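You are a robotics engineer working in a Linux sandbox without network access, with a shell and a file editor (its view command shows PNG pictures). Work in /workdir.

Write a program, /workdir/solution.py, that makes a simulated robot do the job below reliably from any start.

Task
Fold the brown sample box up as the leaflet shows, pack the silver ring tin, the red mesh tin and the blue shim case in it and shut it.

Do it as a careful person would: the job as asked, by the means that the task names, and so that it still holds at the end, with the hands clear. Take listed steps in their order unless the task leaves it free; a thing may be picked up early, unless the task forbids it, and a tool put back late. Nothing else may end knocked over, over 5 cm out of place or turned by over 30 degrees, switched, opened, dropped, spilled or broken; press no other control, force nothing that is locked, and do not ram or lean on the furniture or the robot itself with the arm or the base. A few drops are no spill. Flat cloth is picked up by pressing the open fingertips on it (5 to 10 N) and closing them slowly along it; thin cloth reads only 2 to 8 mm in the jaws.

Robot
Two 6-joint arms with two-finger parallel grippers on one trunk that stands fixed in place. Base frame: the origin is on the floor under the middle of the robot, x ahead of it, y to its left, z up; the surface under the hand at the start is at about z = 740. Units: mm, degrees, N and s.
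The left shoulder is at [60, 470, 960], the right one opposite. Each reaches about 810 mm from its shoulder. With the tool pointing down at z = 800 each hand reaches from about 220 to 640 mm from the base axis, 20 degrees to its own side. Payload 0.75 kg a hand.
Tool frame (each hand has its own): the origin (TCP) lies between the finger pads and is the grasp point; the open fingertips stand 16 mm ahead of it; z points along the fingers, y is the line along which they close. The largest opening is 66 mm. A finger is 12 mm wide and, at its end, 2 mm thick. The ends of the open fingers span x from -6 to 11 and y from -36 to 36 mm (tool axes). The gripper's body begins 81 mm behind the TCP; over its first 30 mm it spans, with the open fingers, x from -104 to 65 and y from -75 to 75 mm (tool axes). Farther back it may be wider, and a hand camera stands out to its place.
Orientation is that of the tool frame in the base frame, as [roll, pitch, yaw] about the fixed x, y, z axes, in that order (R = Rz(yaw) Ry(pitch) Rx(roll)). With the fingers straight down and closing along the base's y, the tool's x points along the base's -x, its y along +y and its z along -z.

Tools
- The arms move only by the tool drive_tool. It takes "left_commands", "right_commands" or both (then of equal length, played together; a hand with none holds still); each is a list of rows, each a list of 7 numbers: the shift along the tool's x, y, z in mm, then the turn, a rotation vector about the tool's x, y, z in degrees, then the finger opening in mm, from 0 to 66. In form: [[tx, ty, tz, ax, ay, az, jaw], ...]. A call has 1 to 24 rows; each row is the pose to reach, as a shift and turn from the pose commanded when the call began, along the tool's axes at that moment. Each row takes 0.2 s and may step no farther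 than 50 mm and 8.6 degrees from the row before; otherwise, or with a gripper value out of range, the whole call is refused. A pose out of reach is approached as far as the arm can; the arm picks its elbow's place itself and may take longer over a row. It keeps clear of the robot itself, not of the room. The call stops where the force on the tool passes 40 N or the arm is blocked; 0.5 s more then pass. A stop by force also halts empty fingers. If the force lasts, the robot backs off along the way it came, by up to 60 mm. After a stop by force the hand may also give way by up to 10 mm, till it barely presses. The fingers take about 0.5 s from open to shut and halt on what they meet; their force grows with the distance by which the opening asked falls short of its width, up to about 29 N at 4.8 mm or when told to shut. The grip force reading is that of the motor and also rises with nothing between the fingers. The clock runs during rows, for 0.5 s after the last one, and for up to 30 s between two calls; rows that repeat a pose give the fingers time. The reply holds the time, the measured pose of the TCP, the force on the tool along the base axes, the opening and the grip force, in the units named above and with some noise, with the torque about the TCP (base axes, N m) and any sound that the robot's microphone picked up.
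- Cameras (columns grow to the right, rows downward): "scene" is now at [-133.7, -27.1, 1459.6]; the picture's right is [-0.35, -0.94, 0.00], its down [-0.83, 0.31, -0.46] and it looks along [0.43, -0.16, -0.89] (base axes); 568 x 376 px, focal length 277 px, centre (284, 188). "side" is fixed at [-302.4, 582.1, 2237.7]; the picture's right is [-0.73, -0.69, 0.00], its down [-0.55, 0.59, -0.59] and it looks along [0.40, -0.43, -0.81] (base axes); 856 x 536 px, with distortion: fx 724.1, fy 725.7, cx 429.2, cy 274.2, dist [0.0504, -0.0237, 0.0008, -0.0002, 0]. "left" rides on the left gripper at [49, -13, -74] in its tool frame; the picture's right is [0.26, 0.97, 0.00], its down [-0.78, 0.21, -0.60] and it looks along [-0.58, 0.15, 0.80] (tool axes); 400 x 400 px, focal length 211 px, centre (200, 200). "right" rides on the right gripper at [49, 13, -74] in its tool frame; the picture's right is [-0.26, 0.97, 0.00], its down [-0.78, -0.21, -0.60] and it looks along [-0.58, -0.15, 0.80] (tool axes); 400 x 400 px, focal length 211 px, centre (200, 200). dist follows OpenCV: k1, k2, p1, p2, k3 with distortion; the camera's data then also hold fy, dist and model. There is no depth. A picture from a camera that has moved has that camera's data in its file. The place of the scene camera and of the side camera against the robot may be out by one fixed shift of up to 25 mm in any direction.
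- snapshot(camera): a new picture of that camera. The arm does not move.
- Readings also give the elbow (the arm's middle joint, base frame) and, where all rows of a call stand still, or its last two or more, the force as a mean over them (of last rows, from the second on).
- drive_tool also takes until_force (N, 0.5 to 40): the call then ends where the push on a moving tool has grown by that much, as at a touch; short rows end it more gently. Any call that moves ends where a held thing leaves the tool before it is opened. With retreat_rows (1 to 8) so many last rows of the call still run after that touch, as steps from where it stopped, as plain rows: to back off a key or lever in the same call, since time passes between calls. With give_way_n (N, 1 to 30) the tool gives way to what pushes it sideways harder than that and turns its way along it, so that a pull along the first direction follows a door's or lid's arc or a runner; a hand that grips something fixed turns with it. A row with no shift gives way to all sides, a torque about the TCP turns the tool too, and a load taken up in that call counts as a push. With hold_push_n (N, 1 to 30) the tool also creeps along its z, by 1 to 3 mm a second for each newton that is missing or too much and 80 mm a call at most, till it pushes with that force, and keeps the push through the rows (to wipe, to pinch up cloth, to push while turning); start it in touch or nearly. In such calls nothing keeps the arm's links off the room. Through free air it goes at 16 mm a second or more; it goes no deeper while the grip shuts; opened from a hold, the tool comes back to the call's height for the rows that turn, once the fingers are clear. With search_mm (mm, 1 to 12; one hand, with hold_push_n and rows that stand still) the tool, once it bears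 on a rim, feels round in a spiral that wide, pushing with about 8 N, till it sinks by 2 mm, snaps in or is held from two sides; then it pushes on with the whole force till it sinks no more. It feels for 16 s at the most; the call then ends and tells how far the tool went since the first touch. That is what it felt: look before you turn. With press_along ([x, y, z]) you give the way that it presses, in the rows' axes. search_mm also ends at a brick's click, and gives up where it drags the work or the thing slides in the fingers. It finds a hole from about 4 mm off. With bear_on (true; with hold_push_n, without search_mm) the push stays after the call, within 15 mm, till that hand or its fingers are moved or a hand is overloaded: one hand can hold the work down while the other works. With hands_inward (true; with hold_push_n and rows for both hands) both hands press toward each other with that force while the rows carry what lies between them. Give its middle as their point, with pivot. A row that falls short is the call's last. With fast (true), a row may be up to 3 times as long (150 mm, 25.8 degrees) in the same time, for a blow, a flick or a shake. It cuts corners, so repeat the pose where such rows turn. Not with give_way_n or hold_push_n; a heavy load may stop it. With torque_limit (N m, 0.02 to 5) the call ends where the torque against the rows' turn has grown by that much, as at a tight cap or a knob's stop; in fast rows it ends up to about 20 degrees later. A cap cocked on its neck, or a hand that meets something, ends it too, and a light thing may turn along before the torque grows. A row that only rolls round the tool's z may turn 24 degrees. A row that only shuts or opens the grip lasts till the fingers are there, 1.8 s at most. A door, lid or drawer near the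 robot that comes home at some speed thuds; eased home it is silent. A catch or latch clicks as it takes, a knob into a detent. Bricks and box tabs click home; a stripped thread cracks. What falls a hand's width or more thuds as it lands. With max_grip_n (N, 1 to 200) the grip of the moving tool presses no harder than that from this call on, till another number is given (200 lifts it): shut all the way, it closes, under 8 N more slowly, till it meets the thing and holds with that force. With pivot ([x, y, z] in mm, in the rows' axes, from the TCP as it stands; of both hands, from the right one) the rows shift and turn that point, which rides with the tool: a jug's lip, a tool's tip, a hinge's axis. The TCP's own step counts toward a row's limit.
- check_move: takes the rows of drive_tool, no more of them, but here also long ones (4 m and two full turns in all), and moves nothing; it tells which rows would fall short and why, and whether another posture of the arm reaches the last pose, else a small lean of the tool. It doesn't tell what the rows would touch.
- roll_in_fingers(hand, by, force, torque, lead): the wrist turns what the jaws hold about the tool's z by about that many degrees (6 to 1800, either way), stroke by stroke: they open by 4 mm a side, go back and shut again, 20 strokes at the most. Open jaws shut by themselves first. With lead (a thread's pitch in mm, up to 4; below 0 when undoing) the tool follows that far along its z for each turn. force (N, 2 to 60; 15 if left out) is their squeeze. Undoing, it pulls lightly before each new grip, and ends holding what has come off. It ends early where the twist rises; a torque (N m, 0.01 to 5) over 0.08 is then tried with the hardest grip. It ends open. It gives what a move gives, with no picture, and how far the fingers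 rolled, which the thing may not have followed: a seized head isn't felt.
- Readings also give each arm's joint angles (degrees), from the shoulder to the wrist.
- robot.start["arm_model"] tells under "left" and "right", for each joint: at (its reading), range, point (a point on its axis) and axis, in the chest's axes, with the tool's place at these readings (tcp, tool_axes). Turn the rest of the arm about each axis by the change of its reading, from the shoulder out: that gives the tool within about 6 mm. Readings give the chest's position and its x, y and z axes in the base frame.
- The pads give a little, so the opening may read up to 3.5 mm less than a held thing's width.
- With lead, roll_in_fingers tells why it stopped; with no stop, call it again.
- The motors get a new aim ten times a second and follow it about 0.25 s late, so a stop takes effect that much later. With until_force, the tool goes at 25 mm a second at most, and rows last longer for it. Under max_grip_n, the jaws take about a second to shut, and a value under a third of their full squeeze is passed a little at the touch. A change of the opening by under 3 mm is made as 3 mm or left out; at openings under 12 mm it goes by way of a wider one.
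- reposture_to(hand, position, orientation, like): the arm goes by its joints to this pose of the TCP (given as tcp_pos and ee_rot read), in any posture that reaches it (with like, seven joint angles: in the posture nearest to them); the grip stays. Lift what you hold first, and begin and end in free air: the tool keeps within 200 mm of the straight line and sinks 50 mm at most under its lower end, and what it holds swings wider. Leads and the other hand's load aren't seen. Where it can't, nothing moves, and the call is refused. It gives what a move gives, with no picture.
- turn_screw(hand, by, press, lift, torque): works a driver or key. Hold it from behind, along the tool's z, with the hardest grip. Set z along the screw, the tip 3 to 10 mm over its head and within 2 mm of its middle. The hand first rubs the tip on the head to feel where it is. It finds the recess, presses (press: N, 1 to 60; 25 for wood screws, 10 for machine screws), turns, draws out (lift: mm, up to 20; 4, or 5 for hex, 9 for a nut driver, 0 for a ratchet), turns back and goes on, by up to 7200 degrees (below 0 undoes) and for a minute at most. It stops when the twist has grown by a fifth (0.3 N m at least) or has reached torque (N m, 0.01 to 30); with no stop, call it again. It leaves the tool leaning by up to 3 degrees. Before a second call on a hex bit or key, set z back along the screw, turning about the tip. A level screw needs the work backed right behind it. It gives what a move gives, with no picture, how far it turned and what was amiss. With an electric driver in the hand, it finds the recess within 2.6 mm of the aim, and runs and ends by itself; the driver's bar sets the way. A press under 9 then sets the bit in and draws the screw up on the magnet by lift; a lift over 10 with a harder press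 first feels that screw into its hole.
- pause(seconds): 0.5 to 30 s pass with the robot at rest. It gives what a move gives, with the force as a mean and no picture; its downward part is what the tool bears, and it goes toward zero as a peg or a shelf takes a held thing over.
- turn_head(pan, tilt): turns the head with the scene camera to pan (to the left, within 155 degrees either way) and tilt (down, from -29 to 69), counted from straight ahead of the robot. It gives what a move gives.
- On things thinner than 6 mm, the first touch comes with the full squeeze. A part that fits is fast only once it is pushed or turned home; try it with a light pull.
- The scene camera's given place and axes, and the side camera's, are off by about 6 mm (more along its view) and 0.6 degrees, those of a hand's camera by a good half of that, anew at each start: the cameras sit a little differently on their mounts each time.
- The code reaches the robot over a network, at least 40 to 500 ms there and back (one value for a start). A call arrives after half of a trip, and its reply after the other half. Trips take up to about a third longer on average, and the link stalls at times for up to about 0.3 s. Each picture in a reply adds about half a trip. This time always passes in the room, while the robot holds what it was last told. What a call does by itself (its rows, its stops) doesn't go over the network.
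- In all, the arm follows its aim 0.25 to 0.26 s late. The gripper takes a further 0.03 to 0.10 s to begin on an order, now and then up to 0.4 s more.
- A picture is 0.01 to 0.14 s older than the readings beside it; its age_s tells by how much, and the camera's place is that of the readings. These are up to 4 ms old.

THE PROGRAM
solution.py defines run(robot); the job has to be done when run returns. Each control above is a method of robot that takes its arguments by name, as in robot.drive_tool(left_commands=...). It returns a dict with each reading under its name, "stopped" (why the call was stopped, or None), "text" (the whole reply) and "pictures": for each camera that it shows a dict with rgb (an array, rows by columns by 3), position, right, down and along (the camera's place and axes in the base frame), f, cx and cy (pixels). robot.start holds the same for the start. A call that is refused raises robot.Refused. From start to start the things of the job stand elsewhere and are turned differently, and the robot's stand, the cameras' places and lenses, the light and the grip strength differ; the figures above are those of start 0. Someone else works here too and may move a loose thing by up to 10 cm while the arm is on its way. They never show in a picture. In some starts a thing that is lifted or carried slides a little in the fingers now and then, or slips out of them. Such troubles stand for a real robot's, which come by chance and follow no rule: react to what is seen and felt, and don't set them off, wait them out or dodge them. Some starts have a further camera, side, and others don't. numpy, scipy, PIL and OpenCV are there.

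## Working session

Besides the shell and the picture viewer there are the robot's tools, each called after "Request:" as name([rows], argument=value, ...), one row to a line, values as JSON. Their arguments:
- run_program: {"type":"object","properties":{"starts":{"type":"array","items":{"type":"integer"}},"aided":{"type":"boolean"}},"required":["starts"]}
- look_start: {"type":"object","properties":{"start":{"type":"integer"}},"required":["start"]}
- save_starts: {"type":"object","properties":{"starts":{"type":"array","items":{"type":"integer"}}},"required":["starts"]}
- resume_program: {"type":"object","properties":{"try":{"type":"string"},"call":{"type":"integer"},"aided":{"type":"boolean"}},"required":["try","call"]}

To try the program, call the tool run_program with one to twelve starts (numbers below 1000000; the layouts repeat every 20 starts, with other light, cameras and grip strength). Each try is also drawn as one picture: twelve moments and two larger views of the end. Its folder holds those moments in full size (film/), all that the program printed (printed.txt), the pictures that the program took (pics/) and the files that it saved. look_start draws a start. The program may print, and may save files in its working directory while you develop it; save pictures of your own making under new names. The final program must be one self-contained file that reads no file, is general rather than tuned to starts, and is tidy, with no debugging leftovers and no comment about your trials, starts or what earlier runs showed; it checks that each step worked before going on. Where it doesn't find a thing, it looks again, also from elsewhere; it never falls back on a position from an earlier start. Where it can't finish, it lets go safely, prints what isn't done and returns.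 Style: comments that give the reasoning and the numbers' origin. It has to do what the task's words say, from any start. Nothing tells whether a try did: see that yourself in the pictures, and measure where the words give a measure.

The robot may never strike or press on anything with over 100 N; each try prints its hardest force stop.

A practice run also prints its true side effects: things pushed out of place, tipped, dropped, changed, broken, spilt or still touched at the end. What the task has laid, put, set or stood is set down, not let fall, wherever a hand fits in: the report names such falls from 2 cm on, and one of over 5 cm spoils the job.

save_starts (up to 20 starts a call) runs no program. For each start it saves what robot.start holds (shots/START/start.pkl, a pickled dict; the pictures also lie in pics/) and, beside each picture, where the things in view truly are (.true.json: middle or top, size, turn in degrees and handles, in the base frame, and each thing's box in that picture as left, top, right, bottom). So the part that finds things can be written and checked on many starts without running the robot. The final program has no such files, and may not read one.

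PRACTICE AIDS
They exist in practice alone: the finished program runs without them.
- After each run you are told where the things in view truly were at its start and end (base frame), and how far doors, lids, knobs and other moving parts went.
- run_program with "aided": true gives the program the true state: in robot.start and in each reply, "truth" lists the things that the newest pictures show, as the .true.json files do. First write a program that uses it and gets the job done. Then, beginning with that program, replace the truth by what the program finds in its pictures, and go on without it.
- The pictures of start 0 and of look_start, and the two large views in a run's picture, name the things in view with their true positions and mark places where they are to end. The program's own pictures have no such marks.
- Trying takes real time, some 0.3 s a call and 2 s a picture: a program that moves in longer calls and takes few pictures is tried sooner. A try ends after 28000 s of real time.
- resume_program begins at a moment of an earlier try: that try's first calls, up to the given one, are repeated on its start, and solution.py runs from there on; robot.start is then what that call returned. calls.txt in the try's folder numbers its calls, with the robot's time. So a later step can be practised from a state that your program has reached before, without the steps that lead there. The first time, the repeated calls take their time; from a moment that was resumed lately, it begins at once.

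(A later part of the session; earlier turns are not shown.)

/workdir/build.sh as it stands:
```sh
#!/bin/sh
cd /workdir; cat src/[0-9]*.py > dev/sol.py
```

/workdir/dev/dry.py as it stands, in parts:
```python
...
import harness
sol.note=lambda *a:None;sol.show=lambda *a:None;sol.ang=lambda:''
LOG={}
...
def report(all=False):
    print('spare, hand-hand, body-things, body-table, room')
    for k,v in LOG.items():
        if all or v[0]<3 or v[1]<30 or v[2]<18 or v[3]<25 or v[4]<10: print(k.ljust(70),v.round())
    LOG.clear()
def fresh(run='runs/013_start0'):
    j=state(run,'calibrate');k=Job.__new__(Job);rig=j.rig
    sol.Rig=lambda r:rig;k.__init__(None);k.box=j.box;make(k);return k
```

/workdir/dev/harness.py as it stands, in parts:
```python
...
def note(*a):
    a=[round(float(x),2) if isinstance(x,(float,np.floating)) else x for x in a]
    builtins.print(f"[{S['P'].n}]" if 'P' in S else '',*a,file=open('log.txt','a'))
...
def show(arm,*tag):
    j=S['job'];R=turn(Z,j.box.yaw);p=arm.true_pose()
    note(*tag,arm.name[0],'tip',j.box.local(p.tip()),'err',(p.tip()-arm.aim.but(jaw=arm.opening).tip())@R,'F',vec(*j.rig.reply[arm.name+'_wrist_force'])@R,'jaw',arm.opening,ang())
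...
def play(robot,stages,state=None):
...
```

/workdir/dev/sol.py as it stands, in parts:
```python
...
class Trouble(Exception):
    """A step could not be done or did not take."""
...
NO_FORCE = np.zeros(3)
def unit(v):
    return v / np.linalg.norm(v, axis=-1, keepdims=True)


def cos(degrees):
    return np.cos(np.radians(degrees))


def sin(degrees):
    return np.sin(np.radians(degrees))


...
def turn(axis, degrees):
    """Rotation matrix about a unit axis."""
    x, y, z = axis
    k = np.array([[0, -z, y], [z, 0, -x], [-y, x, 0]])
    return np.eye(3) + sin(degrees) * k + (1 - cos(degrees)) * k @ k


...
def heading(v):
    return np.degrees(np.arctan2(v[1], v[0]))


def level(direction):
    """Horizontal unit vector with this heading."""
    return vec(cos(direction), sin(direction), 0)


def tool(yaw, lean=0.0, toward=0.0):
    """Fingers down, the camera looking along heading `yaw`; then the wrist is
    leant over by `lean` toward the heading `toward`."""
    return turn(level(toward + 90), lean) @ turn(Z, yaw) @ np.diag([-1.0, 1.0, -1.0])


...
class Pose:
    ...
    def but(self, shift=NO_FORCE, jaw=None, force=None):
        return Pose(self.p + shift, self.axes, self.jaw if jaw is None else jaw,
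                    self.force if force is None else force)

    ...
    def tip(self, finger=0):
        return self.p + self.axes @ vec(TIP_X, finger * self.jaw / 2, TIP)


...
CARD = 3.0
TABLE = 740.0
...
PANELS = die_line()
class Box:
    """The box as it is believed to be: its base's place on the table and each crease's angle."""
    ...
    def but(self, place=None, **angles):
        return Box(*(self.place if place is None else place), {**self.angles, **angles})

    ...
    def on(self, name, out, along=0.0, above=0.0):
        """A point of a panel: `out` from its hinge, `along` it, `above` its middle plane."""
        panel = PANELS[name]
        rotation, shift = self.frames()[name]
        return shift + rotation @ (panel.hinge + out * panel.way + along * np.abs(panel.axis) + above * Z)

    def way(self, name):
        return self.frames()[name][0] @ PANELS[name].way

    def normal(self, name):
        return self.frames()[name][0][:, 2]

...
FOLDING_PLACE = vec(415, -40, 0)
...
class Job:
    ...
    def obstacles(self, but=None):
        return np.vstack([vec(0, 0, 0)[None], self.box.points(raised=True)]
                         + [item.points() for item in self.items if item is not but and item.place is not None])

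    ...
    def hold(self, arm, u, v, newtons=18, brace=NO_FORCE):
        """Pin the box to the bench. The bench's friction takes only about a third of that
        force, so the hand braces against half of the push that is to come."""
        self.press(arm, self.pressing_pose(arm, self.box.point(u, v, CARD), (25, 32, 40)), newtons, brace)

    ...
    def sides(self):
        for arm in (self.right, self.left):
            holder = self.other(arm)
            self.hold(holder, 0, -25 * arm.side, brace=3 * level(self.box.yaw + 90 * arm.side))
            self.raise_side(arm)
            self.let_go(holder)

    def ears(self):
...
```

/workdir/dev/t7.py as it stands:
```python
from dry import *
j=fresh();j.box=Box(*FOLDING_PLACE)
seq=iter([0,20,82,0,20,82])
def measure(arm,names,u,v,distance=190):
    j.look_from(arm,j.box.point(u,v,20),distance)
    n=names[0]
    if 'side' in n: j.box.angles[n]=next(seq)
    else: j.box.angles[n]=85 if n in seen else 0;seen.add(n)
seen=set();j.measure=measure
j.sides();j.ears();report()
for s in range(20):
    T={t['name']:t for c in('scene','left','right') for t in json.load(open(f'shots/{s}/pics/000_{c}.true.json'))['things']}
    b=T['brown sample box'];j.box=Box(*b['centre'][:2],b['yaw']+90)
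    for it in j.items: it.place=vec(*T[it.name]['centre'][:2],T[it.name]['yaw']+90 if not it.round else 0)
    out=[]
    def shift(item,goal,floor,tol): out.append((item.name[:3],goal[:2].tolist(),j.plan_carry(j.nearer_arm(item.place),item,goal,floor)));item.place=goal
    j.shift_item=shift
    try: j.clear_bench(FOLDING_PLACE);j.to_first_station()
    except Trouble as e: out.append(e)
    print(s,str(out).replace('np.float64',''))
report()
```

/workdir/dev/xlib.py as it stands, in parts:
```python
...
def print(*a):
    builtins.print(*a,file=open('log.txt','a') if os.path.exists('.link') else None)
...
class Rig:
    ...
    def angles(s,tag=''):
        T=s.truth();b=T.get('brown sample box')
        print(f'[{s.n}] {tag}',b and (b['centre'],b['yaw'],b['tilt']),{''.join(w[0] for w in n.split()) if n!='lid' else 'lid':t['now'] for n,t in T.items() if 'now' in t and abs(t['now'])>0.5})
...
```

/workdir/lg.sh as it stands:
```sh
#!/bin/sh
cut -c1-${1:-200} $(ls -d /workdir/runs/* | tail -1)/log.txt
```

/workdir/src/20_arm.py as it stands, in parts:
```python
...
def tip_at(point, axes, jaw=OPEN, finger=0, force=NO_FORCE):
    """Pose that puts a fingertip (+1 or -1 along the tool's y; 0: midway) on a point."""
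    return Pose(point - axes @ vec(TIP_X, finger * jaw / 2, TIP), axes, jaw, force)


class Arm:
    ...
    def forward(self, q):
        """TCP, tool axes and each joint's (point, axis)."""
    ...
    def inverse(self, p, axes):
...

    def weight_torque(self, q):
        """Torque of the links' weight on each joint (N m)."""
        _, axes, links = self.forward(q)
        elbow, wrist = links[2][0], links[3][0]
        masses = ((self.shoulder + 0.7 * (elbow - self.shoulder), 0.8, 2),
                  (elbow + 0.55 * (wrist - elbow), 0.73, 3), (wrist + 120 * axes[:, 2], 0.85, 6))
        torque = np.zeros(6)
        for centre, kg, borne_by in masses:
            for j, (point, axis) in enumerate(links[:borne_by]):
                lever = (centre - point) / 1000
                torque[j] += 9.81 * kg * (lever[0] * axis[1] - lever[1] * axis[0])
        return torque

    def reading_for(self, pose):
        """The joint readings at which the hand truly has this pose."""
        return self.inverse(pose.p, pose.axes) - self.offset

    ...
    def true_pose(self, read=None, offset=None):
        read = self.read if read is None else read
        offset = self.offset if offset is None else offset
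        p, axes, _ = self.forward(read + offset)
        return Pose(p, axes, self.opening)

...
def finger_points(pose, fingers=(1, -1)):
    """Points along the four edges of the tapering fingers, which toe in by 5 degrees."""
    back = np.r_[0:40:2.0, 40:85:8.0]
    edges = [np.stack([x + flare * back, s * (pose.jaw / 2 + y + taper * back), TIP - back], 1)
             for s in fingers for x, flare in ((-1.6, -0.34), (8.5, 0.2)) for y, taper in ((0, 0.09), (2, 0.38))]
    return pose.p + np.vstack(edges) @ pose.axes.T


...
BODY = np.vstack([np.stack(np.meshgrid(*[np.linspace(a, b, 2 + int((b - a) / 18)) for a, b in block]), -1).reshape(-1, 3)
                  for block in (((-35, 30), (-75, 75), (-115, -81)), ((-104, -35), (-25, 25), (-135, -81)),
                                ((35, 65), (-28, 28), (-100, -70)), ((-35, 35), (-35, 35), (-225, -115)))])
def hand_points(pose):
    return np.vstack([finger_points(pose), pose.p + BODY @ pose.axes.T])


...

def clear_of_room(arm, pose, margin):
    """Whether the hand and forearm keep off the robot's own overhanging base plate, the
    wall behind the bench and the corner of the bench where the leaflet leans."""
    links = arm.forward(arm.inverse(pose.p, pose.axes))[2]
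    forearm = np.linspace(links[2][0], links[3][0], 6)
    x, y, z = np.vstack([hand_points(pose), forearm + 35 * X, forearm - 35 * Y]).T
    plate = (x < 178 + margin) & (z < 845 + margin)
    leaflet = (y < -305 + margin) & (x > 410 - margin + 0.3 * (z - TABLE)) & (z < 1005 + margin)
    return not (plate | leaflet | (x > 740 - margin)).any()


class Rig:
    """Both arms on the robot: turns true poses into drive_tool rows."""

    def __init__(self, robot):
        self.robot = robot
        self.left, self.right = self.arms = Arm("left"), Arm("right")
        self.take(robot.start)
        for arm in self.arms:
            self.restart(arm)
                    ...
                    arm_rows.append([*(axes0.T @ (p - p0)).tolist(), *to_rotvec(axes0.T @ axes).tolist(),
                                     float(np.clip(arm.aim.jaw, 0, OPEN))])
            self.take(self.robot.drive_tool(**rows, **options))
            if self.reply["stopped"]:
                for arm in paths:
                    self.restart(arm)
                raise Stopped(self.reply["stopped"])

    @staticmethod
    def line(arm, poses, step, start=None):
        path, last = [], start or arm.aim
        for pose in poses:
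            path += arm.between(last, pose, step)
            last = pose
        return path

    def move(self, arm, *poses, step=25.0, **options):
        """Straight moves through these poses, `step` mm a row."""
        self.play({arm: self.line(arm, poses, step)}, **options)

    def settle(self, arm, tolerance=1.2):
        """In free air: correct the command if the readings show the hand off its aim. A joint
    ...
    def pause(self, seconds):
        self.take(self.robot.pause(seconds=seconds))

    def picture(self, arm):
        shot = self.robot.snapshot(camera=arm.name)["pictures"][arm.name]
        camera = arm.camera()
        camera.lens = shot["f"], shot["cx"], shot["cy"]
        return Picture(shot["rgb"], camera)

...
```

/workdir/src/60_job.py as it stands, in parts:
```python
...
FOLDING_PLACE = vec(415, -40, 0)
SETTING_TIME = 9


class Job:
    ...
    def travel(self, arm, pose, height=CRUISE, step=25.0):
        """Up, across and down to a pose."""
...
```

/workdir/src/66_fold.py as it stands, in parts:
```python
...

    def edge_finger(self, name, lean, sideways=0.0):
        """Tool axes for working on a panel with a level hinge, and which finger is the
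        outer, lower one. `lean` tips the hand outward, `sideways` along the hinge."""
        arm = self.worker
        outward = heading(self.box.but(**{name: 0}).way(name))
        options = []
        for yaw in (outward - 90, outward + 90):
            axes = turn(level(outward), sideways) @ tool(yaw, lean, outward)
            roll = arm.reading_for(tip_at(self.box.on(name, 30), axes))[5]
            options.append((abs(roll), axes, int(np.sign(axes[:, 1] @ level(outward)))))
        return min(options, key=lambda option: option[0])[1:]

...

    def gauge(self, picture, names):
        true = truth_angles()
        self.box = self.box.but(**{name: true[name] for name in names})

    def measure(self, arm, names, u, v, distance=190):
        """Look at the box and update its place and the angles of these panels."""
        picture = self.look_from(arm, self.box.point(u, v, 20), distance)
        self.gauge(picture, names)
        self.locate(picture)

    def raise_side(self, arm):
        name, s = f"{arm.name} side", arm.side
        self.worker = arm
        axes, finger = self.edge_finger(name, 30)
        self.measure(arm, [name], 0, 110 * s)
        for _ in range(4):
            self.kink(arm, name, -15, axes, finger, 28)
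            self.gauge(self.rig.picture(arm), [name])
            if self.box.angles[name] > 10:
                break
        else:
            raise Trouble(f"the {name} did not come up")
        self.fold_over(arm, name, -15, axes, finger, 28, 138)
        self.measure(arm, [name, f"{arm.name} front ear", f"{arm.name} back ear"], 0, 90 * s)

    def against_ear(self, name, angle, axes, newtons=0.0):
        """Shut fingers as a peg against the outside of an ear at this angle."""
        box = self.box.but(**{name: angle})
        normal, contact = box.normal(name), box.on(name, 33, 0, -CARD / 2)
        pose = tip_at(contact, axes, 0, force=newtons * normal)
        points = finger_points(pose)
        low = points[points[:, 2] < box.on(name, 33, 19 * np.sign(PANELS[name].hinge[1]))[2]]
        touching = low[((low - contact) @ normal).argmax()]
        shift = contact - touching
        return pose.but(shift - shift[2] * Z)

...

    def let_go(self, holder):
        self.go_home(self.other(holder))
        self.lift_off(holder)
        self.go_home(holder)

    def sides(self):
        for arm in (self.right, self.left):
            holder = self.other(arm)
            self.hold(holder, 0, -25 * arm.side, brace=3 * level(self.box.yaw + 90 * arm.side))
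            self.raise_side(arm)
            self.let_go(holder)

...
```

View /workdir/runs/021_start0/film.png

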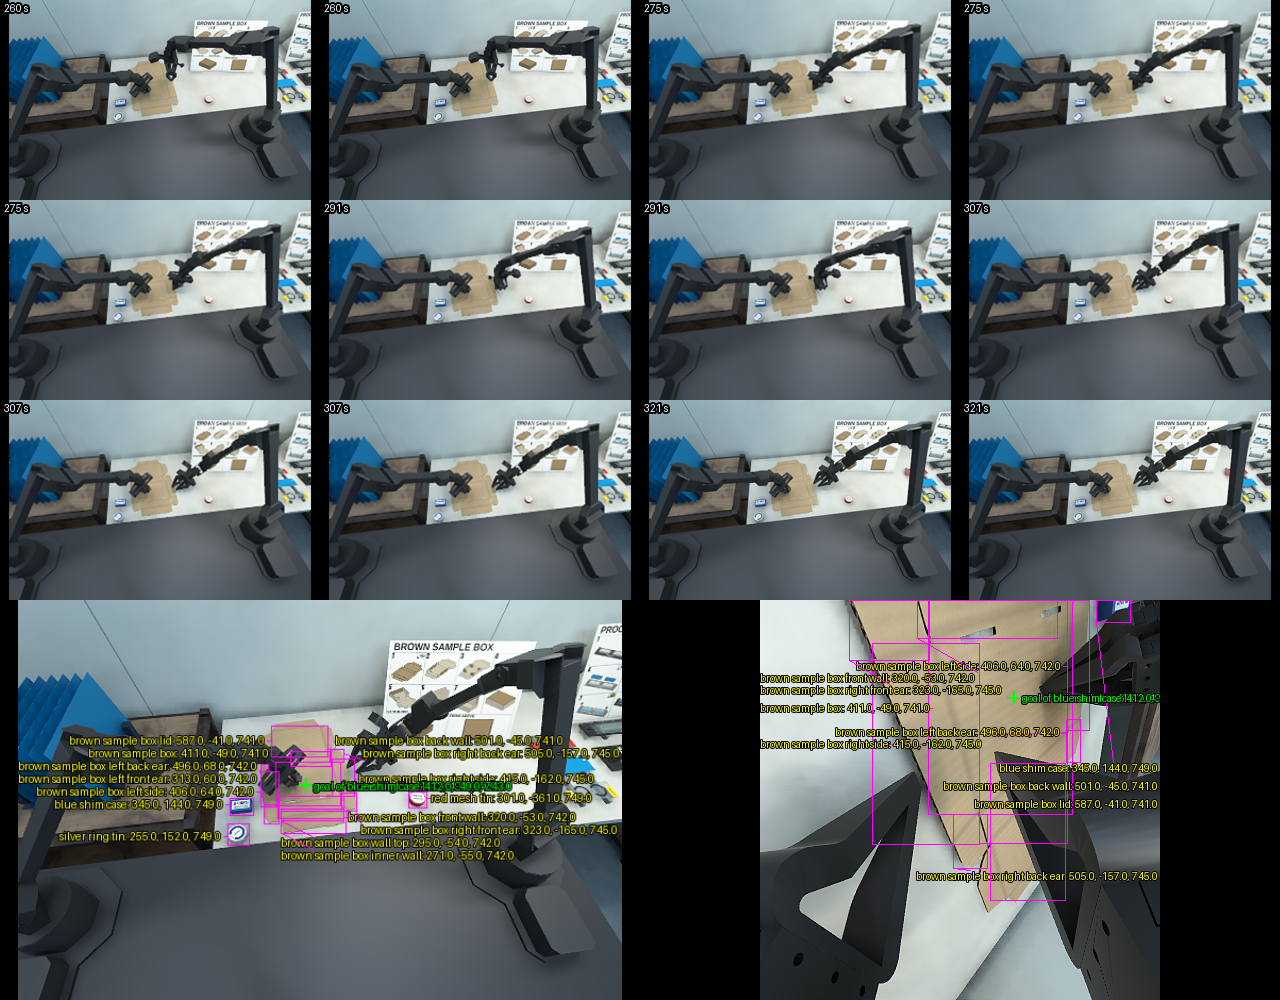

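```bash
cd /workdir && python3 - <<'E'
s=open('src/66_fold.py').read()
a=s.index('    def edge_finger');b=s.index('    def gauge')
new='''    def edge_finger(self, arm, name, lean, sideways=0.0):
        """Tool axes for working on a panel with a level hinge, and which finger is the
        outer, lower one. `lean` tips the hand outward, `sideways` along the hinge."""
        outward = heading(self.box.but(**{name: 0}).way(name))
        options = []
        for yaw in (outward - 90, outward + 90):
            axes = turn(level(outward), sideways) @ tool(yaw, lean, outward)
            roll = arm.reading_for(tip_at(self.box.on(name, 30), axes))[5]
            options.append((abs(roll), axes, int(np.sign(axes[:, 1] @ level(outward)))))
        return min(options, key=lambda option: option[0])[1:]

    def kink(self, arm, edge, outward, radius, axes, finger, push, lift, until=45):
        """Start a fold on flat card. No fingertip fits under it, so one is stood on the
        bench, pushed against the cut edge and swung up: friction takes the edge along."""
        rig = self.rig

        def at(point, force=NO_FORCE):
            return tip_at(point, axes, FOLD_JAW, finger, force)
        beside = at(edge + 4 * outward + (2 * abs(axes[2, 1]) + 5 * abs(axes[2, 0])) * Z)
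        self.travel(arm, beside.but(9 * Z), height=min(TABLE + 100, arm.aim.p[2]))
        rig.settle(arm)
        rig.move(arm, beside.but(-2 * Z), step=3)
        show(arm, "bench")
        pivot = edge - radius * outward + (arm.true_pose().tip(finger)[2] - TABLE) * Z
        path = [at(pivot + radius * outward, -f * push * outward - 2 * Z) for f in (0.2, 0.4, 0.6, 0.8, 1, 1, 1)]
        for a in np.r_[1, 2, 3.5, 5:15:2, 15:until + 1:3]:
            out, up = cos(a) * outward + sin(a) * Z, cos(a) * Z - sin(a) * outward
            path.append(at(pivot + radius * out, -push * out + lift * min(a / 11, 1) * up))
        rig.play({arm: path})
        show(arm, "kinked", np.linalg.norm(arm.true_pose().tip(finger) - pivot))
        rig.pause(3)
        rig.move(arm, arm.aim.but(force=NO_FORCE), at(edge + 14 * outward + 0.7 * radius * Z), step=6)
        show(arm, "let go")

    def behind(self, name, angle, along, axes, finger, overlap=12.0, newtons=0.0):
        """Pose in which the outer finger bears on the panel at this angle, `overlap` short
        of its edge: with its face on the edge at first, later with its tip on the card."""
        box = self.box.but(**{name: angle})
        outward = self.box.but(**{name: 0}).way(name)
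        slope = 85 - np.degrees(np.arcsin(-axes[:, 2] @ outward))
        steep = self.box.but(**{name: max(angle, slope)})
        point = box.on(name, PANELS[name].width, along, -CARD / 2) - overlap * steep.way(name)
        point[2] = max(point[2], TABLE + 3 + 5 * abs(axes[2, 0]))
        return tip_at(point, axes, FOLD_JAW, finger, newtons * box.normal(name))

    def fold_over(self, arm, name, along, axes, finger, angle, newtons):
        """Take a started fold on to an angle, and hold it there while the crease sets."""
        rig, start = self.rig, self.box.angles[name]
        first = self.behind(name, start, along, axes, finger)
        outward = self.box.but(**{name: 0}).way(name)
        self.travel(arm, first.but(14 * outward), height=TABLE + 30, step=8)
        path = [self.behind(name, a, along, axes, finger, newtons=newtons * min((a - start) / 30, 1))
                for a in np.linspace(start, angle, 2 + int((angle - start) / 7))]
        rig.play({arm: rig.line(arm, [first], 5) + path + path[-1:]})
        show(arm, "folded", angle)
        rig.pause(SETTING_TIME)
        show(arm, "held")
        back = [self.behind(name, a, along, axes, finger) for a in np.arange(angle, 0.5 * angle - 5, -10)]
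        rig.play({arm: back + rig.line(arm, [back[-1].but(10 * outward + 30 * Z)], 12, back[-1])})
        show(arm, "released")

'''
s=s[:a]+new+s[b:]
a=s.index('    def raise_side');b=s.index('    def against_ear')
s=s[:a]+'''    def raise_side(self, arm):
        name, s = f"{arm.name} side", arm.side
        axes, finger = self.edge_finger(arm, name, 45)
        self.measure(arm, [name], 0, 110 * s)
        for _ in range(4):
            flat = self.box.but(**{name: 0})
            self.kink(arm, flat.on(name, 42.7, -15, -CARD / 2), flat.way(name), 42.7, axes, finger, 14, 5.5)
            self.gauge(self.rig.picture(arm), [name])
            if self.box.angles[name] > 12:
                break
        else:
            raise Trouble(f"the {name} did not come up")
        self.fold_over(arm, name, -15, axes, finger, 138, 7.5)
        self.measure(arm, [name, f"{arm.name} front ear", f"{arm.name} back ear"], 0, 90 * s)

'''+s[b:]
s=s.replace("self.hold(holder, 0, -25 * arm.side, brace=3 * level(self.box.yaw + 90 * arm.side))","self.hold(holder, -15, -25 * arm.side, 24, 6 * level(self.box.yaw + 90 * arm.side))")
open('src/66_fold.py','w').write(s)
s=open('src/60_job.py').read()
s=s.replace("SETTING_TIME = 9\n","SETTING_TIME = 9\nFOLD_JAW = 40.0\n")
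open('src/60_job.py','w').write(s)
E
./build.sh; python3 dev/t7.py | head -20
cat > solution.py <<'E'
import sys; sys.path.insert(0,'/workdir/dev')
from harness import *
def run(robot): play(robot,['sides','ears'],'/workdir/runs/014_start0/state_to_first_station.pkl')
E
```

```text
Traceback (most recent call last):
  File "/workdir/dev/t7.py", line 10, in <module>
    j.sides();j.ears();report()
    ~~~~~~~^^
  File "/workdir/dev/sol.py", line 1302, in sides
    self.raise_side(arm)
    ~~~~~~~~~~~~~~~^^^^^
  File "/workdir/dev/sol.py", line 1257, in raise_side
    self.gauge(self.rig.picture(arm), [name])
    ~~~~~~~~~~^^^^^^^^^^^^^^^^^^^^^^^^^^^^^^^
  File "/workdir/dev/sol.py", line 1241, in gauge
    true = truth_angles()
  File "/workdir/dev/harness.py", line 33, in truth_angles
    def truth_angles(): return {k:t['now'] for k,t in S['P'].T.items() if 'now' in t}
                                                      ~^^^^^
KeyError: 'P'
```

```bash
cd /workdir && cat > dev/t7.py <<'E'
from dry import *
j=fresh();j.box=Box(*FOLDING_PLACE)
seq=iter([0,20,82,0,20,82])
def gauge(p,names):
    n=names[0]
    if 'side' in n: j.box.angles[n]=next(seq)
    else: j.box.angles[n]=85 if n in seen else 0;seen.add(n)
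seen=set();j.gauge=gauge
j.sides();j.ears();report()
E
python3 dev/t7.py
```

```text
spare, hand-hand, body-things, body-table, room
hold>press l                                                           [  8. 255.  16.  60.  30.]
raise_side:right side>kink>travel r                                    [ 33.  58. 907.  40. -10.]
raise_side:right side>kink r                                           [ 31.  99. 897.  29. -10.]
raise_side:right side>fold_over:right side>travel r                    [ 32. 122.  83.  37. -10.]
raise_side:right side>fold_over:right side r                           [31. 55. 59. 37.  0.]
let_go>lift_off l                                                      [  8. 236.  16.  60.  30.]
hold>press r                                                           [  5. 230.  16.  60.  30.]
let_go>lift_off r                                                      [  5. 209.  16.  60.  30.]
```

Request:
resume_program(try="runs/014_start0", call=110, aided=true)

```text
start 0: the program ran to its end; ended at 627 s after 108 calls; force stops 0; side effects: none; picture: runs/022_start0/film.png
truly, at the start (base frame, mm): brown sample box middle [336.0, -141.0, 741.0], turned -76.0 degrees; silver ring tin middle [269.0, 116.0, 749.0], turned -93.0 degrees; brown sample box inside top [338.0, -141.0, 743.0], turned -76.0 degrees; red mesh tin middle [301.0, -361.0, 749.0], turned -104.0 degrees; blue shim case middle [430.0, 79.0, 749.0], turned -66.0 degrees; brown sample box left back ear middle [398.0, -10.0, 741.0], turned to 0.0 degrees (shut 90.0, open 0.0); brown sample box left side middle [310.0, -31.0, 741.0], turned to 0.0 degrees (shut 90.0, open 0.0); brown sample box left lid wing middle [486.0, 1.0, 741.0], turned to 0.0 degrees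 (shut 90.0, open 0.0); brown sample box left front ear middle [220.0, -53.0, 741.0], turned to -0.0 degrees (shut 90.0, open 0.0); brown sample box back wall middle [425.0, -120.0, 741.0], turned to -0.0 degrees (shut 90.0, open 0.0); brown sample box right side middle [363.0, -251.0, 741.0], turned to 0.0 degrees (shut 90.0, open 0.0); brown sample box right back ear middle [450.0, -230.0, 741.0], turned to 0.0 degrees (shut 90.0, open 0.0); brown sample box lid middle [508.0, -100.0, 741.0], turned to -0.0 degrees (shut 90.0, open 0.0); brown sample box right front ear middle [272.0, -273.0, 741.0], turned to -0.0 degrees (shut 90.0, open 0.0); brown sample box front wall middle [248.0, -162.0, 741.0], turned to -0.0 degrees (shut 90.0, open 0.0); brown sample box wall top middle [224.0, -168.0, 741.0], turned to -0.0 degrees (shut 90.0, open 0.0)
truly, at the end (base frame, mm): brown sample box middle [424.0, -46.0, 742.0], turned -87.0 degrees; silver ring tin middle [255.0, 152.0, 749.0], turned -48.0 degrees; brown sample box inside top [426.0, -46.0, 743.0], turned -87.0 degrees; red mesh tin middle [301.0, -361.0, 749.0], turned -104.0 degrees; blue shim case middle [345.0, 144.0, 749.0], turned -91.0 degrees; brown sample box left front ear middle [327.0, 42.0, 763.0], turned to 1.9 degrees (shut 90.0, open 0.0); brown sample box right front ear middle [337.0, -136.0, 764.0], turned to 16.8 degrees (shut 90.0, open 0.0); brown sample box left side middle [420.0, 47.0, 763.0], turned to 85.4 degrees (shut 90.0, open 0.0); brown sample box right side middle [428.0, -139.0, 763.0], turned to 85.2 degrees (shut 90.0, open 0.0); brown sample box left back ear middle [491.0, 26.0, 765.0], turned to 80.5 degrees (shut 90.0, open 0.0); brown sample box inner wall middle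 [284.0, -52.0, 742.0], turned to 1.3 degrees (shut 90.0, open 0.0); brown sample box wall top middle [309.0, -51.0, 742.0], turned to 0.4 degrees (shut 90.0, open 0.0); brown sample box front wall middle [334.0, -50.0, 742.0], turned to 0.0 degrees (shut 90.0, open 0.0); brown sample box right back ear middle [500.0, -113.0, 765.0], turned to 72.2 degrees (shut 90.0, open 0.0); sample box leaflet middle [605.0, -536.0, 873.0], turned -99.0 degrees; spare rack middle [500.0, 580.0, 834.0], turned 0.0 degrees
truly, parts that move: brown sample box left back ear turns from 90 (shut) to 0 (open) degrees: 0 at the start, -21.9 to 135.8 on the way, 80.5 at the end; brown sample box left side turns from 90 (shut) to 0 (open) degrees: 0 at the start, 0 to 143.8 on the way, 85.4 at the end; brown sample box left lid wing turns from 90 (shut) to 0 (open) degrees: 0 at the start, 0 to 0.1 on the way, 0.1 at the end; brown sample box left front ear turns from 90 (shut) to 0 (open) degrees: -0 at the start, -21.9 to 1.9 on the way, 1.9 at the end; brown sample box back wall turns from 90 (shut) to 0 (open) degrees: -0 at the start, -0 to 2.8 on the way, -0 at the end; brown sample box right side turns from 90 (shut) to 0 (open) degrees: 0 at the start, 0 to 143.4 on the way, 85.2 at the end; brown sample box right back ear turns from 90 (shut) to 0 (open) degrees: 0 at the start, -20.8 to 122.6 on the way, 72.2 at the end; brown sample box lid turns from 90 (shut) to 0 (open) degrees: -0 at the start, -0 to 0.2 on the way, 0 at the end
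```

```bash
cd /workdir && ./lg.sh
```

```text
[115] locate [-0.9 -0.7  0.2] [413.7 -48.2   2.8] 0.96 154 T[411, -49, 741] 2 t0 
[117] bench r tip [ -14.3 -124.    14.8] err [0.7 0.1 1.2] F [-5.2 -1.5  4.6] jaw 39.8 T[410, -49, 741] 2 t0 
[119] kinked 42.84 r tip [ -17.7 -101.1   50.8] err [-2.7  6.4  5.8] F [ -0.  -10.4   2.2] jaw 40.0 T[410, -48, 741] 2 t0 rs=53
[121] let go r tip [ -14.8 -133.7   43.5] err [ 0.2  0.3 -0.5] F [ 5.8  3.3 -4.9] jaw 39.8 T[410, -48, 741] 2 t0 rs=29
[124] folded 138 r tip [-21.2 -50.8  38.3] err [-6.3  4.8  1. ] F [-7.9 -9.2 12. ] jaw 39.3 T[410, -48, 741] 2 t0 rbe=-11 rfe=-11 rs=140
[125] held r tip [-20.9 -49.2  37.2] err [-6.   6.3 -0.1] F [-5.6 -8.5  9.3] jaw 39.6 T[410, -48, 741] 2 t0 rbe=-21 rfe=-21 rs=143
[126] released r tip [-15.2 -98.8  73.5] err [-0.3  1.4 -0. ] F [ 6.6  2.9 -6. ] jaw 39.8 T[410, -48, 741] 2 t0 rbe=-8 rfe=-8 rs=85
[129] locate [-0.5  1.1  0. ] [413.3 -47.2   2.9] 1.0 185 T[410, -48, 741] 2 t0 rbe=-8 rfe=-8 rs=85
[136] locate [ 1.1 -0.2  0.2] [414.4 -47.4   3.1] 0.99 166 T[411, -49, 741] 2 t0 rbe=-8 rfe=-8 rs=85
[141] bench l tip [-14.6 125.1  15.4] err [0.4 1.  1.8] F [-6.4  5.5  6.1] jaw 40.3 T[411, -48, 741] 2 t0 rbe=-8 rfe=-8 rs=85
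[143] kinked 42.94 l tip [-17.8 105.8  47.4] err [-2.8 -1.7  2. ] F [-1.8 15.3  4.2] jaw 41.2 T[411, -49, 741] 2 t0 ls=46 rbe=-8 rfe=-8 rs=85
[145] let go l tip [-14.6 134.4  43. ] err [ 0.4  0.4 -1.1] F [ 5.5 -5.8 -5. ] jaw 40.5 T[411, -49, 741] 2 t0 ls=28 rbe=-8 rfe=-8 rs=85
[148] folded 138 l tip [-21.5  52.2  38. ] err [-6.5 -3.3  0.7] F [-6.4 10.4 11.3] jaw 40.0 T[411, -49, 741] 2 t0 lbe=-12 lfe=-12 ls=141 rbe=-8 rfe=-8 rs=85
[149] held l tip [-21.5  51.   37. ] err [-6.4 -4.5 -0.3] F [-4.   8.7  9. ] jaw 40.5 T[411, -49, 741] 2 t0 lbe=-22 lfe=-22 ls=144 rbe=-8 rfe=-8 rs=85
[150] released l tip [-14.3 100.4  72.4] err [ 0.7  0.1 -1.1] F [ 6.2 -6.4 -4.9] jaw 40.5 T[411, -48, 741] 2 t0 lbe=-9 lfe=-9 ls=85 rbe=-8 rfe=-8 rs=85
[153] locate [0.8 0.5 0. ] [415.2 -46.9   3.1] 0.98 133 T[411, -48, 741] 2 t0 lbe=-9 lfe=-9 ls=85 rbe=-8 rfe=-8 rs=85
[156] === saved sides call 156 t 398.7 T[412, -46, 742] 2 t0 lbe=-9 lfe=-9 ls=85 rbe=-8 rfe=-8 rs=85
[160] locate [ 0.5  1.9 -0. ] [415.7 -45.    3. ] 0.96 103 T[412, -46, 741] 2 t0 lbe=-9 lfe=-9 ls=85 rbe=-8 rfe=-8? rs=85
[163] ear folded 10 138 l tip [-46.5  54.3  25.6] err [-0.7  1.2  0.2] F [ 1.9 -4.3  0.5] jaw 0.0 T[413, -61, 741] 8 t0 lbe=-9 ls=134 rbe=-8 rfe=-8? rs=85
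[165] ear released l tip [-86.2  60.9  63.1] err [-0.4  0.4 -3. ] F [ 0.2  0.8 -4.4] jaw 0.0 T[413, -62, 742] 8 t0 lbe=-9 lfe=2 ls=85 rbe=-8 rfe=-8? rs=85
[168] locate [  1.3 -15.6   6.3] [416.9 -60.7   9.3] 0.97 88 T[413, -62, 742] 8 t0 lbe=-9 lfe=2 ls=85 rbe=-8 rfe=-8? rs=85
[176] locate [-0.6  1.2 -0.1] [416.3 -59.4   9.2] 0.95 178 T[414, -61, 742] 9 t0 lbe=-9 lfe=2? ls=85 rbe=-8 rfe=-8 rs=85
[179] ear folded 10 138 r tip [-61.7 -65.5  22.6] err [-9.1 -0.6 -2.9] F [-14.1  -7.3   5. ] jaw 0.0 T[427, -42, 745] 5 t3 back=3 front=-10 inner=3 lbe=-9 lfe=2? ls=85 rbe=-8 rfe=34 rs=106 top=3
[181] ear released r tip [-85.  -56.2  65.3] err [-0.6 -0.1 -1. ] F [-0.9 -0.4 -4.7] jaw 0.0 T[425, -39, 742] 4 t0 lbe=-9 lfe=2? ls=85 rbe=-8 rfe=17 rs=85
[184] locate [11.1 21.1 -5. ] [427.5 -38.3   4.2] 0.98 158 T[425, -39, 742] 4 t0 lbe=-9 lfe=2? ls=85 rbe=-8 rfe=17 rs=85
[191] locate [ 0.2 -2.1 -0.3] [427.7 -40.4   3.9] 0.98 117 T[424, -42, 742] 3 t0 lbe=-9 lfe=2 ls=85 rbe=-8 rfe=17 rs=85
[194] ear folded 16 138 l tip [64.7 65.6 28.6] err [4.8 0.9 3.2] F [ 11.8 -11.2  -1.1] jaw 0.0 T[425, -44, 742] 3 t0 lbe=135 lfe=2 ls=93 rbe=-8? rfe=17 rs=85
[196] ear released l tip [93.1 56.9 62.8] err [ 1.4  1.  -3.4] F [ 2.  -2.6 -3.5] jaw 0.0 T[424, -44, 742] 3 t0 lbe=80 lfe=2 ls=85 rbe=-8? rfe=17 rs=85
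[199] locate [-0.3 -1.6 -0.5] [427.4 -42.    3.4] 0.98 120 T[424, -44, 742] 3 t0 lbe=80 lfe=2 ls=85 rbe=-8 rfe=17 rs=85
[207] locate [ 0.8 -0.5 -0.3] [428.1 -42.5   3.1] 0.99 161 T[424, -44, 742] 3 t0 lbe=80 lfe=2 ls=85 rbe=-8 rfe=17 rs=85
[210] ear folded 10 138 r tip [ 62.9 -67.8  30.4] err [ 16.8 -14.6   4.9] F [15.   4.8 -1. ] jaw 0.0 T[424, -44, 741] 3 t0 lbe=80? lfe=2 ls=85 rbe=122 rfe=17 rs=93
[212] ear released r tip [ 89.6 -62.4  63.5] err [-0.2 -0.7 -2.7] F [-0.5  0.2 -5.1] jaw 0.0 T[424, -45, 742] 2 t0 lbe=80? lfe=2 ls=85 rbe=72 rfe=17 rs=85
[215] locate [-0.4 -1.7 -0.2] [427.7 -44.2   2.8] 0.99 175 T[424, -45, 742] 2 t0 lbe=80 lfe=2 ls=85 rbe=72 rfe=17 rs=85
[218] === saved ears call 218 t 627.2 T[424, -46, 742] 3 t0 lbe=80 lfe=2 ls=85 rbe=72 rfe=17 rs=85
```

```bash
cd /workdir && python3 - <<'E'
s=open('src/66_fold.py').read()
a=s.index('    def against_ear');b=s.index('    def let_go')
s=s[:a]+'''    def against_ear(self, arm, name, angle, face, lean, newtons=0.0):
        """Shut fingers against the outside of an ear at this angle. Pushed high up, the ear
        would tip the side wall in and dig into the base; so the hand leans out, the tip
        touches low and far from the hinge, and it slides a little inward and up as it goes."""
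        box, done = self.box.but(**{name: angle}), np.clip((angle - 50) / 80, 0, 1)
        normal = unit(box.normal(name) * (1, 1, 0))
        contact = box.on(name, PANELS[name].width - 12 - 7 * done, 0, -CARD / 2)
        contact[2] = TABLE + 14 + 9 * done
        axes = (turn(level(heading(arm.shoulder - contact) + 90), lean)
                @ tool(heading(normal) + face, 24 * (1 - done), heading(-normal)))
        pose = tip_at(contact, axes, 0, force=newtons * normal)
        points = finger_points(pose)
        return pose.but(-((points[points[:, 2] < TABLE + 42] - contact) @ normal).max() * normal)

    def fold_ear(self, arm, name, angle):
        rig, start = self.rig, self.box.angles[name]
        angles = np.linspace(start - 22, angle, 2 + int((angle - start + 22) / 6))
        for lean, face in ((lean, face) for lean in (0, 7, 14, 21, 28) for face in (0, 180)):
            path = [self.against_ear(arm, name, a, face, lean, 2.5 * np.clip((a - start) / 40, 0, 1)) for a in angles]
            if min(map(arm.spare, path)) > 6 and np.ptp([arm.reading_for(p)[5] for p in path]) < 220:
                break
        self.travel(arm, path[0], height=TABLE + 85, step=12)
        rig.move(arm, *path, path[-1])
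        show(arm, "ear folded", lean, face, angle)
        rig.pause(SETTING_TIME)
        show(arm, "ear held")
        back = [self.against_ear(arm, name, a, face, lean) for a in np.arange(angle, 0.5 * angle, -6)]
        rig.move(arm, *back, back[-1].but(45 * Z), step=12)
        show(arm, "ear released")

'''+s[b:]
open('src/66_fold.py','w').write(s)
E
./build.sh; python3 dev/t7.py
cat > solution.py <<'E'
import sys; sys.path.insert(0,'/workdir/dev')
from harness import *
def run(robot): play(robot,['ears'],'/workdir/runs/022_start0/state_sides.pkl')
E
grep -n "" runs/022_start0/calls.txt | sed -n '150,160p' | cut -c1-150
```

```text
spare, hand-hand, body-things, body-table, room
hold>press l                                                           [  8. 255.  16.  60.  30.]
raise_side:right side>kink>travel r                                    [ 33.  58. 907.  40. -10.]
raise_side:right side>kink r                                           [ 31.  99. 897.  29. -10.]
raise_side:right side>fold_over:right side>travel r                    [ 32. 122.  83.  37. -10.]
raise_side:right side>fold_over:right side r                           [31. 55. 59. 37.  0.]
let_go>lift_off l                                                      [  8. 236.  16.  60.  30.]
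hold>press r                                                           [  5. 230.  16.  60.  30.]
let_go>lift_off r                                                      [  5. 209.  16.  60.  30.]
fold_ear:left front ear l                                              [ 9. 27. 54. 68. 20.]
measure>look_from>travel r                                             [10. 59. 93. 73.  0.]
fold_ear:right front ear>travel r                                      [26. 61. 80. 11. 30.]
fold_ear:right front ear r                                             [-32.  88.  49. -12. -99.]
fold_ear:left back ear>travel l                                        [ 7. 92. 46. -9. 30.]
fold_ear:left back ear l                                               [ 9. 63. 28. -9. 30.]
fold_ear:right back ear>travel r                                       [ 13.  91.  52.  26. -20.]
fold_ear:right back ear r                                              [ 10.  57.  47.  26. -20.]
150:150 378.1 s drive_tool
151:151 383.7 s drive_tool
152:152 385.3 s drive_tool
153:153 385.6 s snapshot
154:154 389.6 s drive_tool
155:155 393.3 s drive_tool
156:156 398.7 s drive_tool
157:157 404.3 s drive_tool
158:158 406.7 s drive_tool
159:159 410.1 s drive_tool
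160:160 410.4 s snapshot
```

```bash
cd /workdir && python3 - <<'E'
s=open('src/66_fold.py').read()
a=s.index('        axes = (turn(level(heading(arm.shoulder - contact)');b=s.index('        pose = tip_at(contact, axes, 0')
s=s[:a]+'''        tilt = lean * level(heading(arm.shoulder - contact))
        tilt = tilt - normal * max(25 + tilt @ normal, 0) * (1 - done)
        axes = tool(heading(normal) + face, np.linalg.norm(tilt), heading(tilt))
'''+s[b:]
a=s.index('        for lean, face in ((lean');b=s.index('        self.travel(arm, path[0], height=TABLE + 85')
s=s[:a]+'''        (lean, face), path = self.choose(arm, product((0, 8, 16, 24), (0, 180, 90, -90)), lambda lean, face: [
            self.against_ear(arm, name, a, face, lean, 2.5 * np.clip((a - start) / 40, 0, 1)) for a in angles])
'''+s[b:]
open('src/66_fold.py','w').write(s)
s=open('src/60_job.py').read()
a=s.index('    @staticmethod\n    def viewpoint')
s=s[:a]+'''    def choose(self, arm, options, make_path):
        """The first option whose path is comfortably in reach and keeps the hand's body off
        the bench, the things, the room and the other hand; failing that, the best one."""
        other = self.other(arm)
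        things, hand = cKDTree(self.obstacles()), cKDTree(np.vstack([hand_points(other.aim), other.forearm(other.aim)]))
        best = (-np.inf, None, None)
        for option in options:
            path = make_path(*option)
            rolls = [arm.reading_for(pose)[5] for pose in path]
            margin = 3 * (min(map(arm.spare, path)) - 1) if np.abs(np.diff(rolls)).max(initial=0) < 90 else -np.inf
            for pose in path[::-3]:
                if margin > best[0]:
                    body = pose.p + BODY @ pose.axes.T
                    margin = min(margin, body[:, 2].min() - TABLE - 12, things.query(body)[0].min() - 8,
                                 hand.query(np.vstack([hand_points(pose), arm.forearm(pose)]))[0].min() - 20,
                                 room_margin(arm, pose) + 3)
            best = max(best, (margin, option, path), key=lambda b: b[0])
            if margin > 12:
                break
        note("choose", best[:2])
        if best[0] < 0:
            raise Trouble(f"the {arm.name} hand has no room to work")
        return best[1:]

'''+s[a:]
open('src/60_job.py','w').write(s)
s=open('src/20_arm.py').read()
a=s.index('def clear_of_room');b=s.index('class Rig')
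s=s[:a]+'''def room_margin(arm, pose):
    """How far the hand and forearm keep off the robot's own overhanging base plate, the
    wall behind the bench and the corner of the bench where the leaflet leans."""
    x, y, z = np.vstack([hand_points(pose), arm.forearm(pose)]).T
    plate = np.maximum(x - 178, z - 845)
    leaflet = np.max([y + 305, 410 + 0.3 * (z - TABLE) - x, z - 1005], 0)
    return np.min([plate, leaflet, 740 - x])


def clear_of_room(arm, pose, margin):
    return room_margin(arm, pose) > margin


'''+s[b:]
s=s.replace('''    def weight_torque(self, q):''','''    def forearm(self, pose):
        links = self.forward(self.inverse(pose.p, pose.axes))[2]
        middle = np.linspace(links[2][0], links[3][0], 10)
        return np.vstack([middle + 32 * side for side in (X, -X, Y, -Y, Z, -Z)])

    def weight_torque(self, q):''')
open('src/20_arm.py','w').write(s)
s=open('src/10_geometry.py').read()
s="from itertools import product\n\n"+s
open('src/10_geometry.py','w').write(s)
E
sed -i 's/^sol.note=lambda \*a:None;/sol.note=lambda *a:print(*a) if a[0]=="choose" else None;/' dev/dry.py
./build.sh; time python3 dev/t7.py
```

```text
choose (np.float64(19.533290582710357), (8, 0))
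choose (np.float64(3.7866270995397056), (0, 0))
choose (np.float64(-7.418493670059739), (24, 180))Traceback (most recent call last):
  File "/workdir/dev/t7.py", line 9, in <module>
    j.sides();j.ears();report()
              ~~~~~~^^
  File "/workdir/dev/sol.py", line 1345, in ears
    self.fold_ear(arm, name, 138)
    ~~~~~~~~~~~~~^^^^^^^^^^^^^^^^
  File "/workdir/dev/sol.py", line 1316, in fold_ear
    (lean, face), path = self.choose(arm, product((0, 8, 16, 24), (0, 180, 90, -90)), lambda lean, face: [
                         ~~~~~~~~~~~^^^^^^^^^^^^^^^^^^^^^^^^^^^^^^^^^^^^^^^^^^^^^^^^^^^^^^^^^^^^^^^^^^^^^^
        self.against_ear(arm, name, a, face, lean, 2.5 * np.clip((a - start) / 40, 0, 1)) for a in angles])
        ^^^^^^^^^^^^^^^^^^^^^^^^^^^^^^^^^^^^^^^^^^^^^^^^^^^^^^^^^^^^^^^^^^^^^^^^^^^^^^^^^^^^^^^^^^^^^^^^^^^
  File "/workdir/dev/sol.py", line 870, in choose
    raise Trouble(f"the {arm.name} hand has no room to work")
sol.Trouble: the left hand has no room to work

real	0m5.606s
user	0m5.742s
sys	0m0.056s
```

```bash
cd /workdir && python3 - <<'E'
s=open('src/60_job.py').read()
a=s.index('    def choose');b=s.index('    @staticmethod\n    def viewpoint')
s=s[:a]+'''    def choose(self, arm, options, make_path):
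        """The first option whose path is comfortably in reach and keeps the hand's body off
        the bench, the things, the other hand and the room; failing that, the best one."""
        other = self.other(arm)
        things, hand = cKDTree(self.obstacles()), cKDTree(np.vstack([hand_points(other.aim), other.forearm(other.aim)]))

        def margins(pose):
            body = pose.p + BODY @ pose.axes.T
            return (body[:, 2].min() - TABLE - 12, things.query(body)[0].min() - 8,
                    hand.query(np.vstack([hand_points(pose), arm.forearm(pose)]))[0].min() - 20, room_margin(arm, pose) + 3)
        best = (-np.inf, None, None)
        for option in options:
            path = make_path(*option)
            margin = 3 * (min(map(arm.spare, path)) - 1)
            debug(option, margin, path, margins)
            if margin > max(best[0], 0) and np.ptp([arm.reading_for(pose)[5] for pose in path]) < 240:
                margin = min(margin, np.min([margins(pose) for pose in path[::-3] + path[:1]]))
                best = max(best, (margin, option, path), key=lambda b: b[0])
                if margin > 12:
                    break
        note("choose", best[:2])
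        if best[0] < 0:
            raise Trouble(f"the {arm.name} hand has no room to work")
        return best[1:]

'''+s[b:]
open('src/60_job.py','w').write(s)
E
cat >> dev/harness.py <<'E'
sol.debug=lambda *a:None
E
cat >> dev/dry.py <<'E'
def verbose(): sol.debug=lambda o,m,path,f:print('   ',o,round(m),np.min([f(p) for p in path[::-3]+path[:1]],0).round())
E
sed -i 's/^j.sides();j.ears/j.sides();verbose();j.ears/' dev/t7.py; ./build.sh; time python3 dev/t7.py
```

```text
    (0, 0) 20 [54. 46.  7. 29.]
    (0, 180) -22 [44. 55.  9.  3.]
    (0, 90) -38 [58. 50. 20. 33.]
    (0, -90) -36 [ 58.  43. -14.   8.]
    (8, 0) 20 [50. 44. 23. 29.]
choose (np.float64(19.533290582710357), (8, 0))
    (0, 0) 4 [54. 46.  9. 29.]
    (0, 180) 0 [44. 55. 12.  3.]
    (0, 90) -37 [ 58.  43. -14.   8.]
    (0, -90) -37 [58. 50. 24. 33.]
    (8, 0) 3 [50. 44. 25. 28.]
    (8, 180) -5 [41. 53. 26.  5.]
    (8, 90) -25 [53. 41. -0.  6.]
    (8, -90) -39 [54. 53. 37. 35.]
    (16, 0) 1 [45. 41. 42. 27.]
    (16, 180) -16 [36. 50. 43.  8.]
    (16, 90) -32 [47. 39. 19.  2.]
    (16, -90) -38 [50. 50. 51. 37.]
    (24, 0) -16 [39. 36. 59. 22.]
    (24, 180) -28 [31. 45. 60.  9.]
    (24, 90) -12 [36. 34. 39. -4.]
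    (24, -90) -34 [42. 45. 65. 39.]
choose (np.float64(3.7866270995397056), (0, 0))
    (0, 0) -77 [54. 48. 40. 95.]
    (0, 180) -77 [44. 55. 42. 92.]
    (0, 90) -77 [58. 45. 10. 91.]
    (0, -90) -77 [58. 50. 55. 95.]
    (8, 0) -77 [ 49.  46.  42. 102.]
    (8, 180) -77 [40. 48. 42. 99.]
    (8, 90) -77 [ 54.  42.  10. 102.]
    (8, -90) -77 [ 52.  42.  56. 104.]
    (16, 0) -77 [ 44.  44.  42. 115.]
    (16, 180) -77 [ 35.  37.  42. 107.]
    (16, 90) -77 [ 48.  37.  10. 115.]
    (16, -90) -77 [ 45.  35.  56. 118.]
    (24, 0) -41 [ 37.  35.  43. 145.]
    (24, 180) -7 [ 28.  26.  42. 115.]
    (24, 90) -10 [ 37.  29.  13. 135.]
    (24, -90) -34 [ 29.  26.  56. 146.]
choose (-inf, None)Traceback (most recent call last):
  File "/workdir/dev/t7.py", line 9, in <module>
    j.sides();verbose();j.ears();report()
                        ~~~~~~^^
  File "/workdir/dev/sol.py", line 1346, in ears
    self.fold_ear(arm, name, 138)
    ~~~~~~~~~~~~~^^^^^^^^^^^^^^^^
  File "/workdir/dev/sol.py", line 1317, in fold_ear
    (lean, face), path = self.choose(arm, product((0, 8, 16, 24), (0, 180, 90, -90)), lambda lean, face: [
                         ~~~~~~~~~~~^^^^^^^^^^^^^^^^^^^^^^^^^^^^^^^^^^^^^^^^^^^^^^^^^^^^^^^^^^^^^^^^^^^^^^
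        self.against_ear(arm, name, a, face, lean, 2.5 * np.clip((a - start) / 40, 0, 1)) for a in angles])
        ^^^^^^^^^^^^^^^^^^^^^^^^^^^^^^^^^^^^^^^^^^^^^^^^^^^^^^^^^^^^^^^^^^^^^^^^^^^^^^^^^^^^^^^^^^^^^^^^^^^
  File "/workdir/dev/sol.py", line 871, in choose
    raise Trouble(f"the {arm.name} hand has no room to work")
sol.Trouble: the left hand has no room to work

real	0m6.001s
user	0m6.045s
sys	0m0.060s
```

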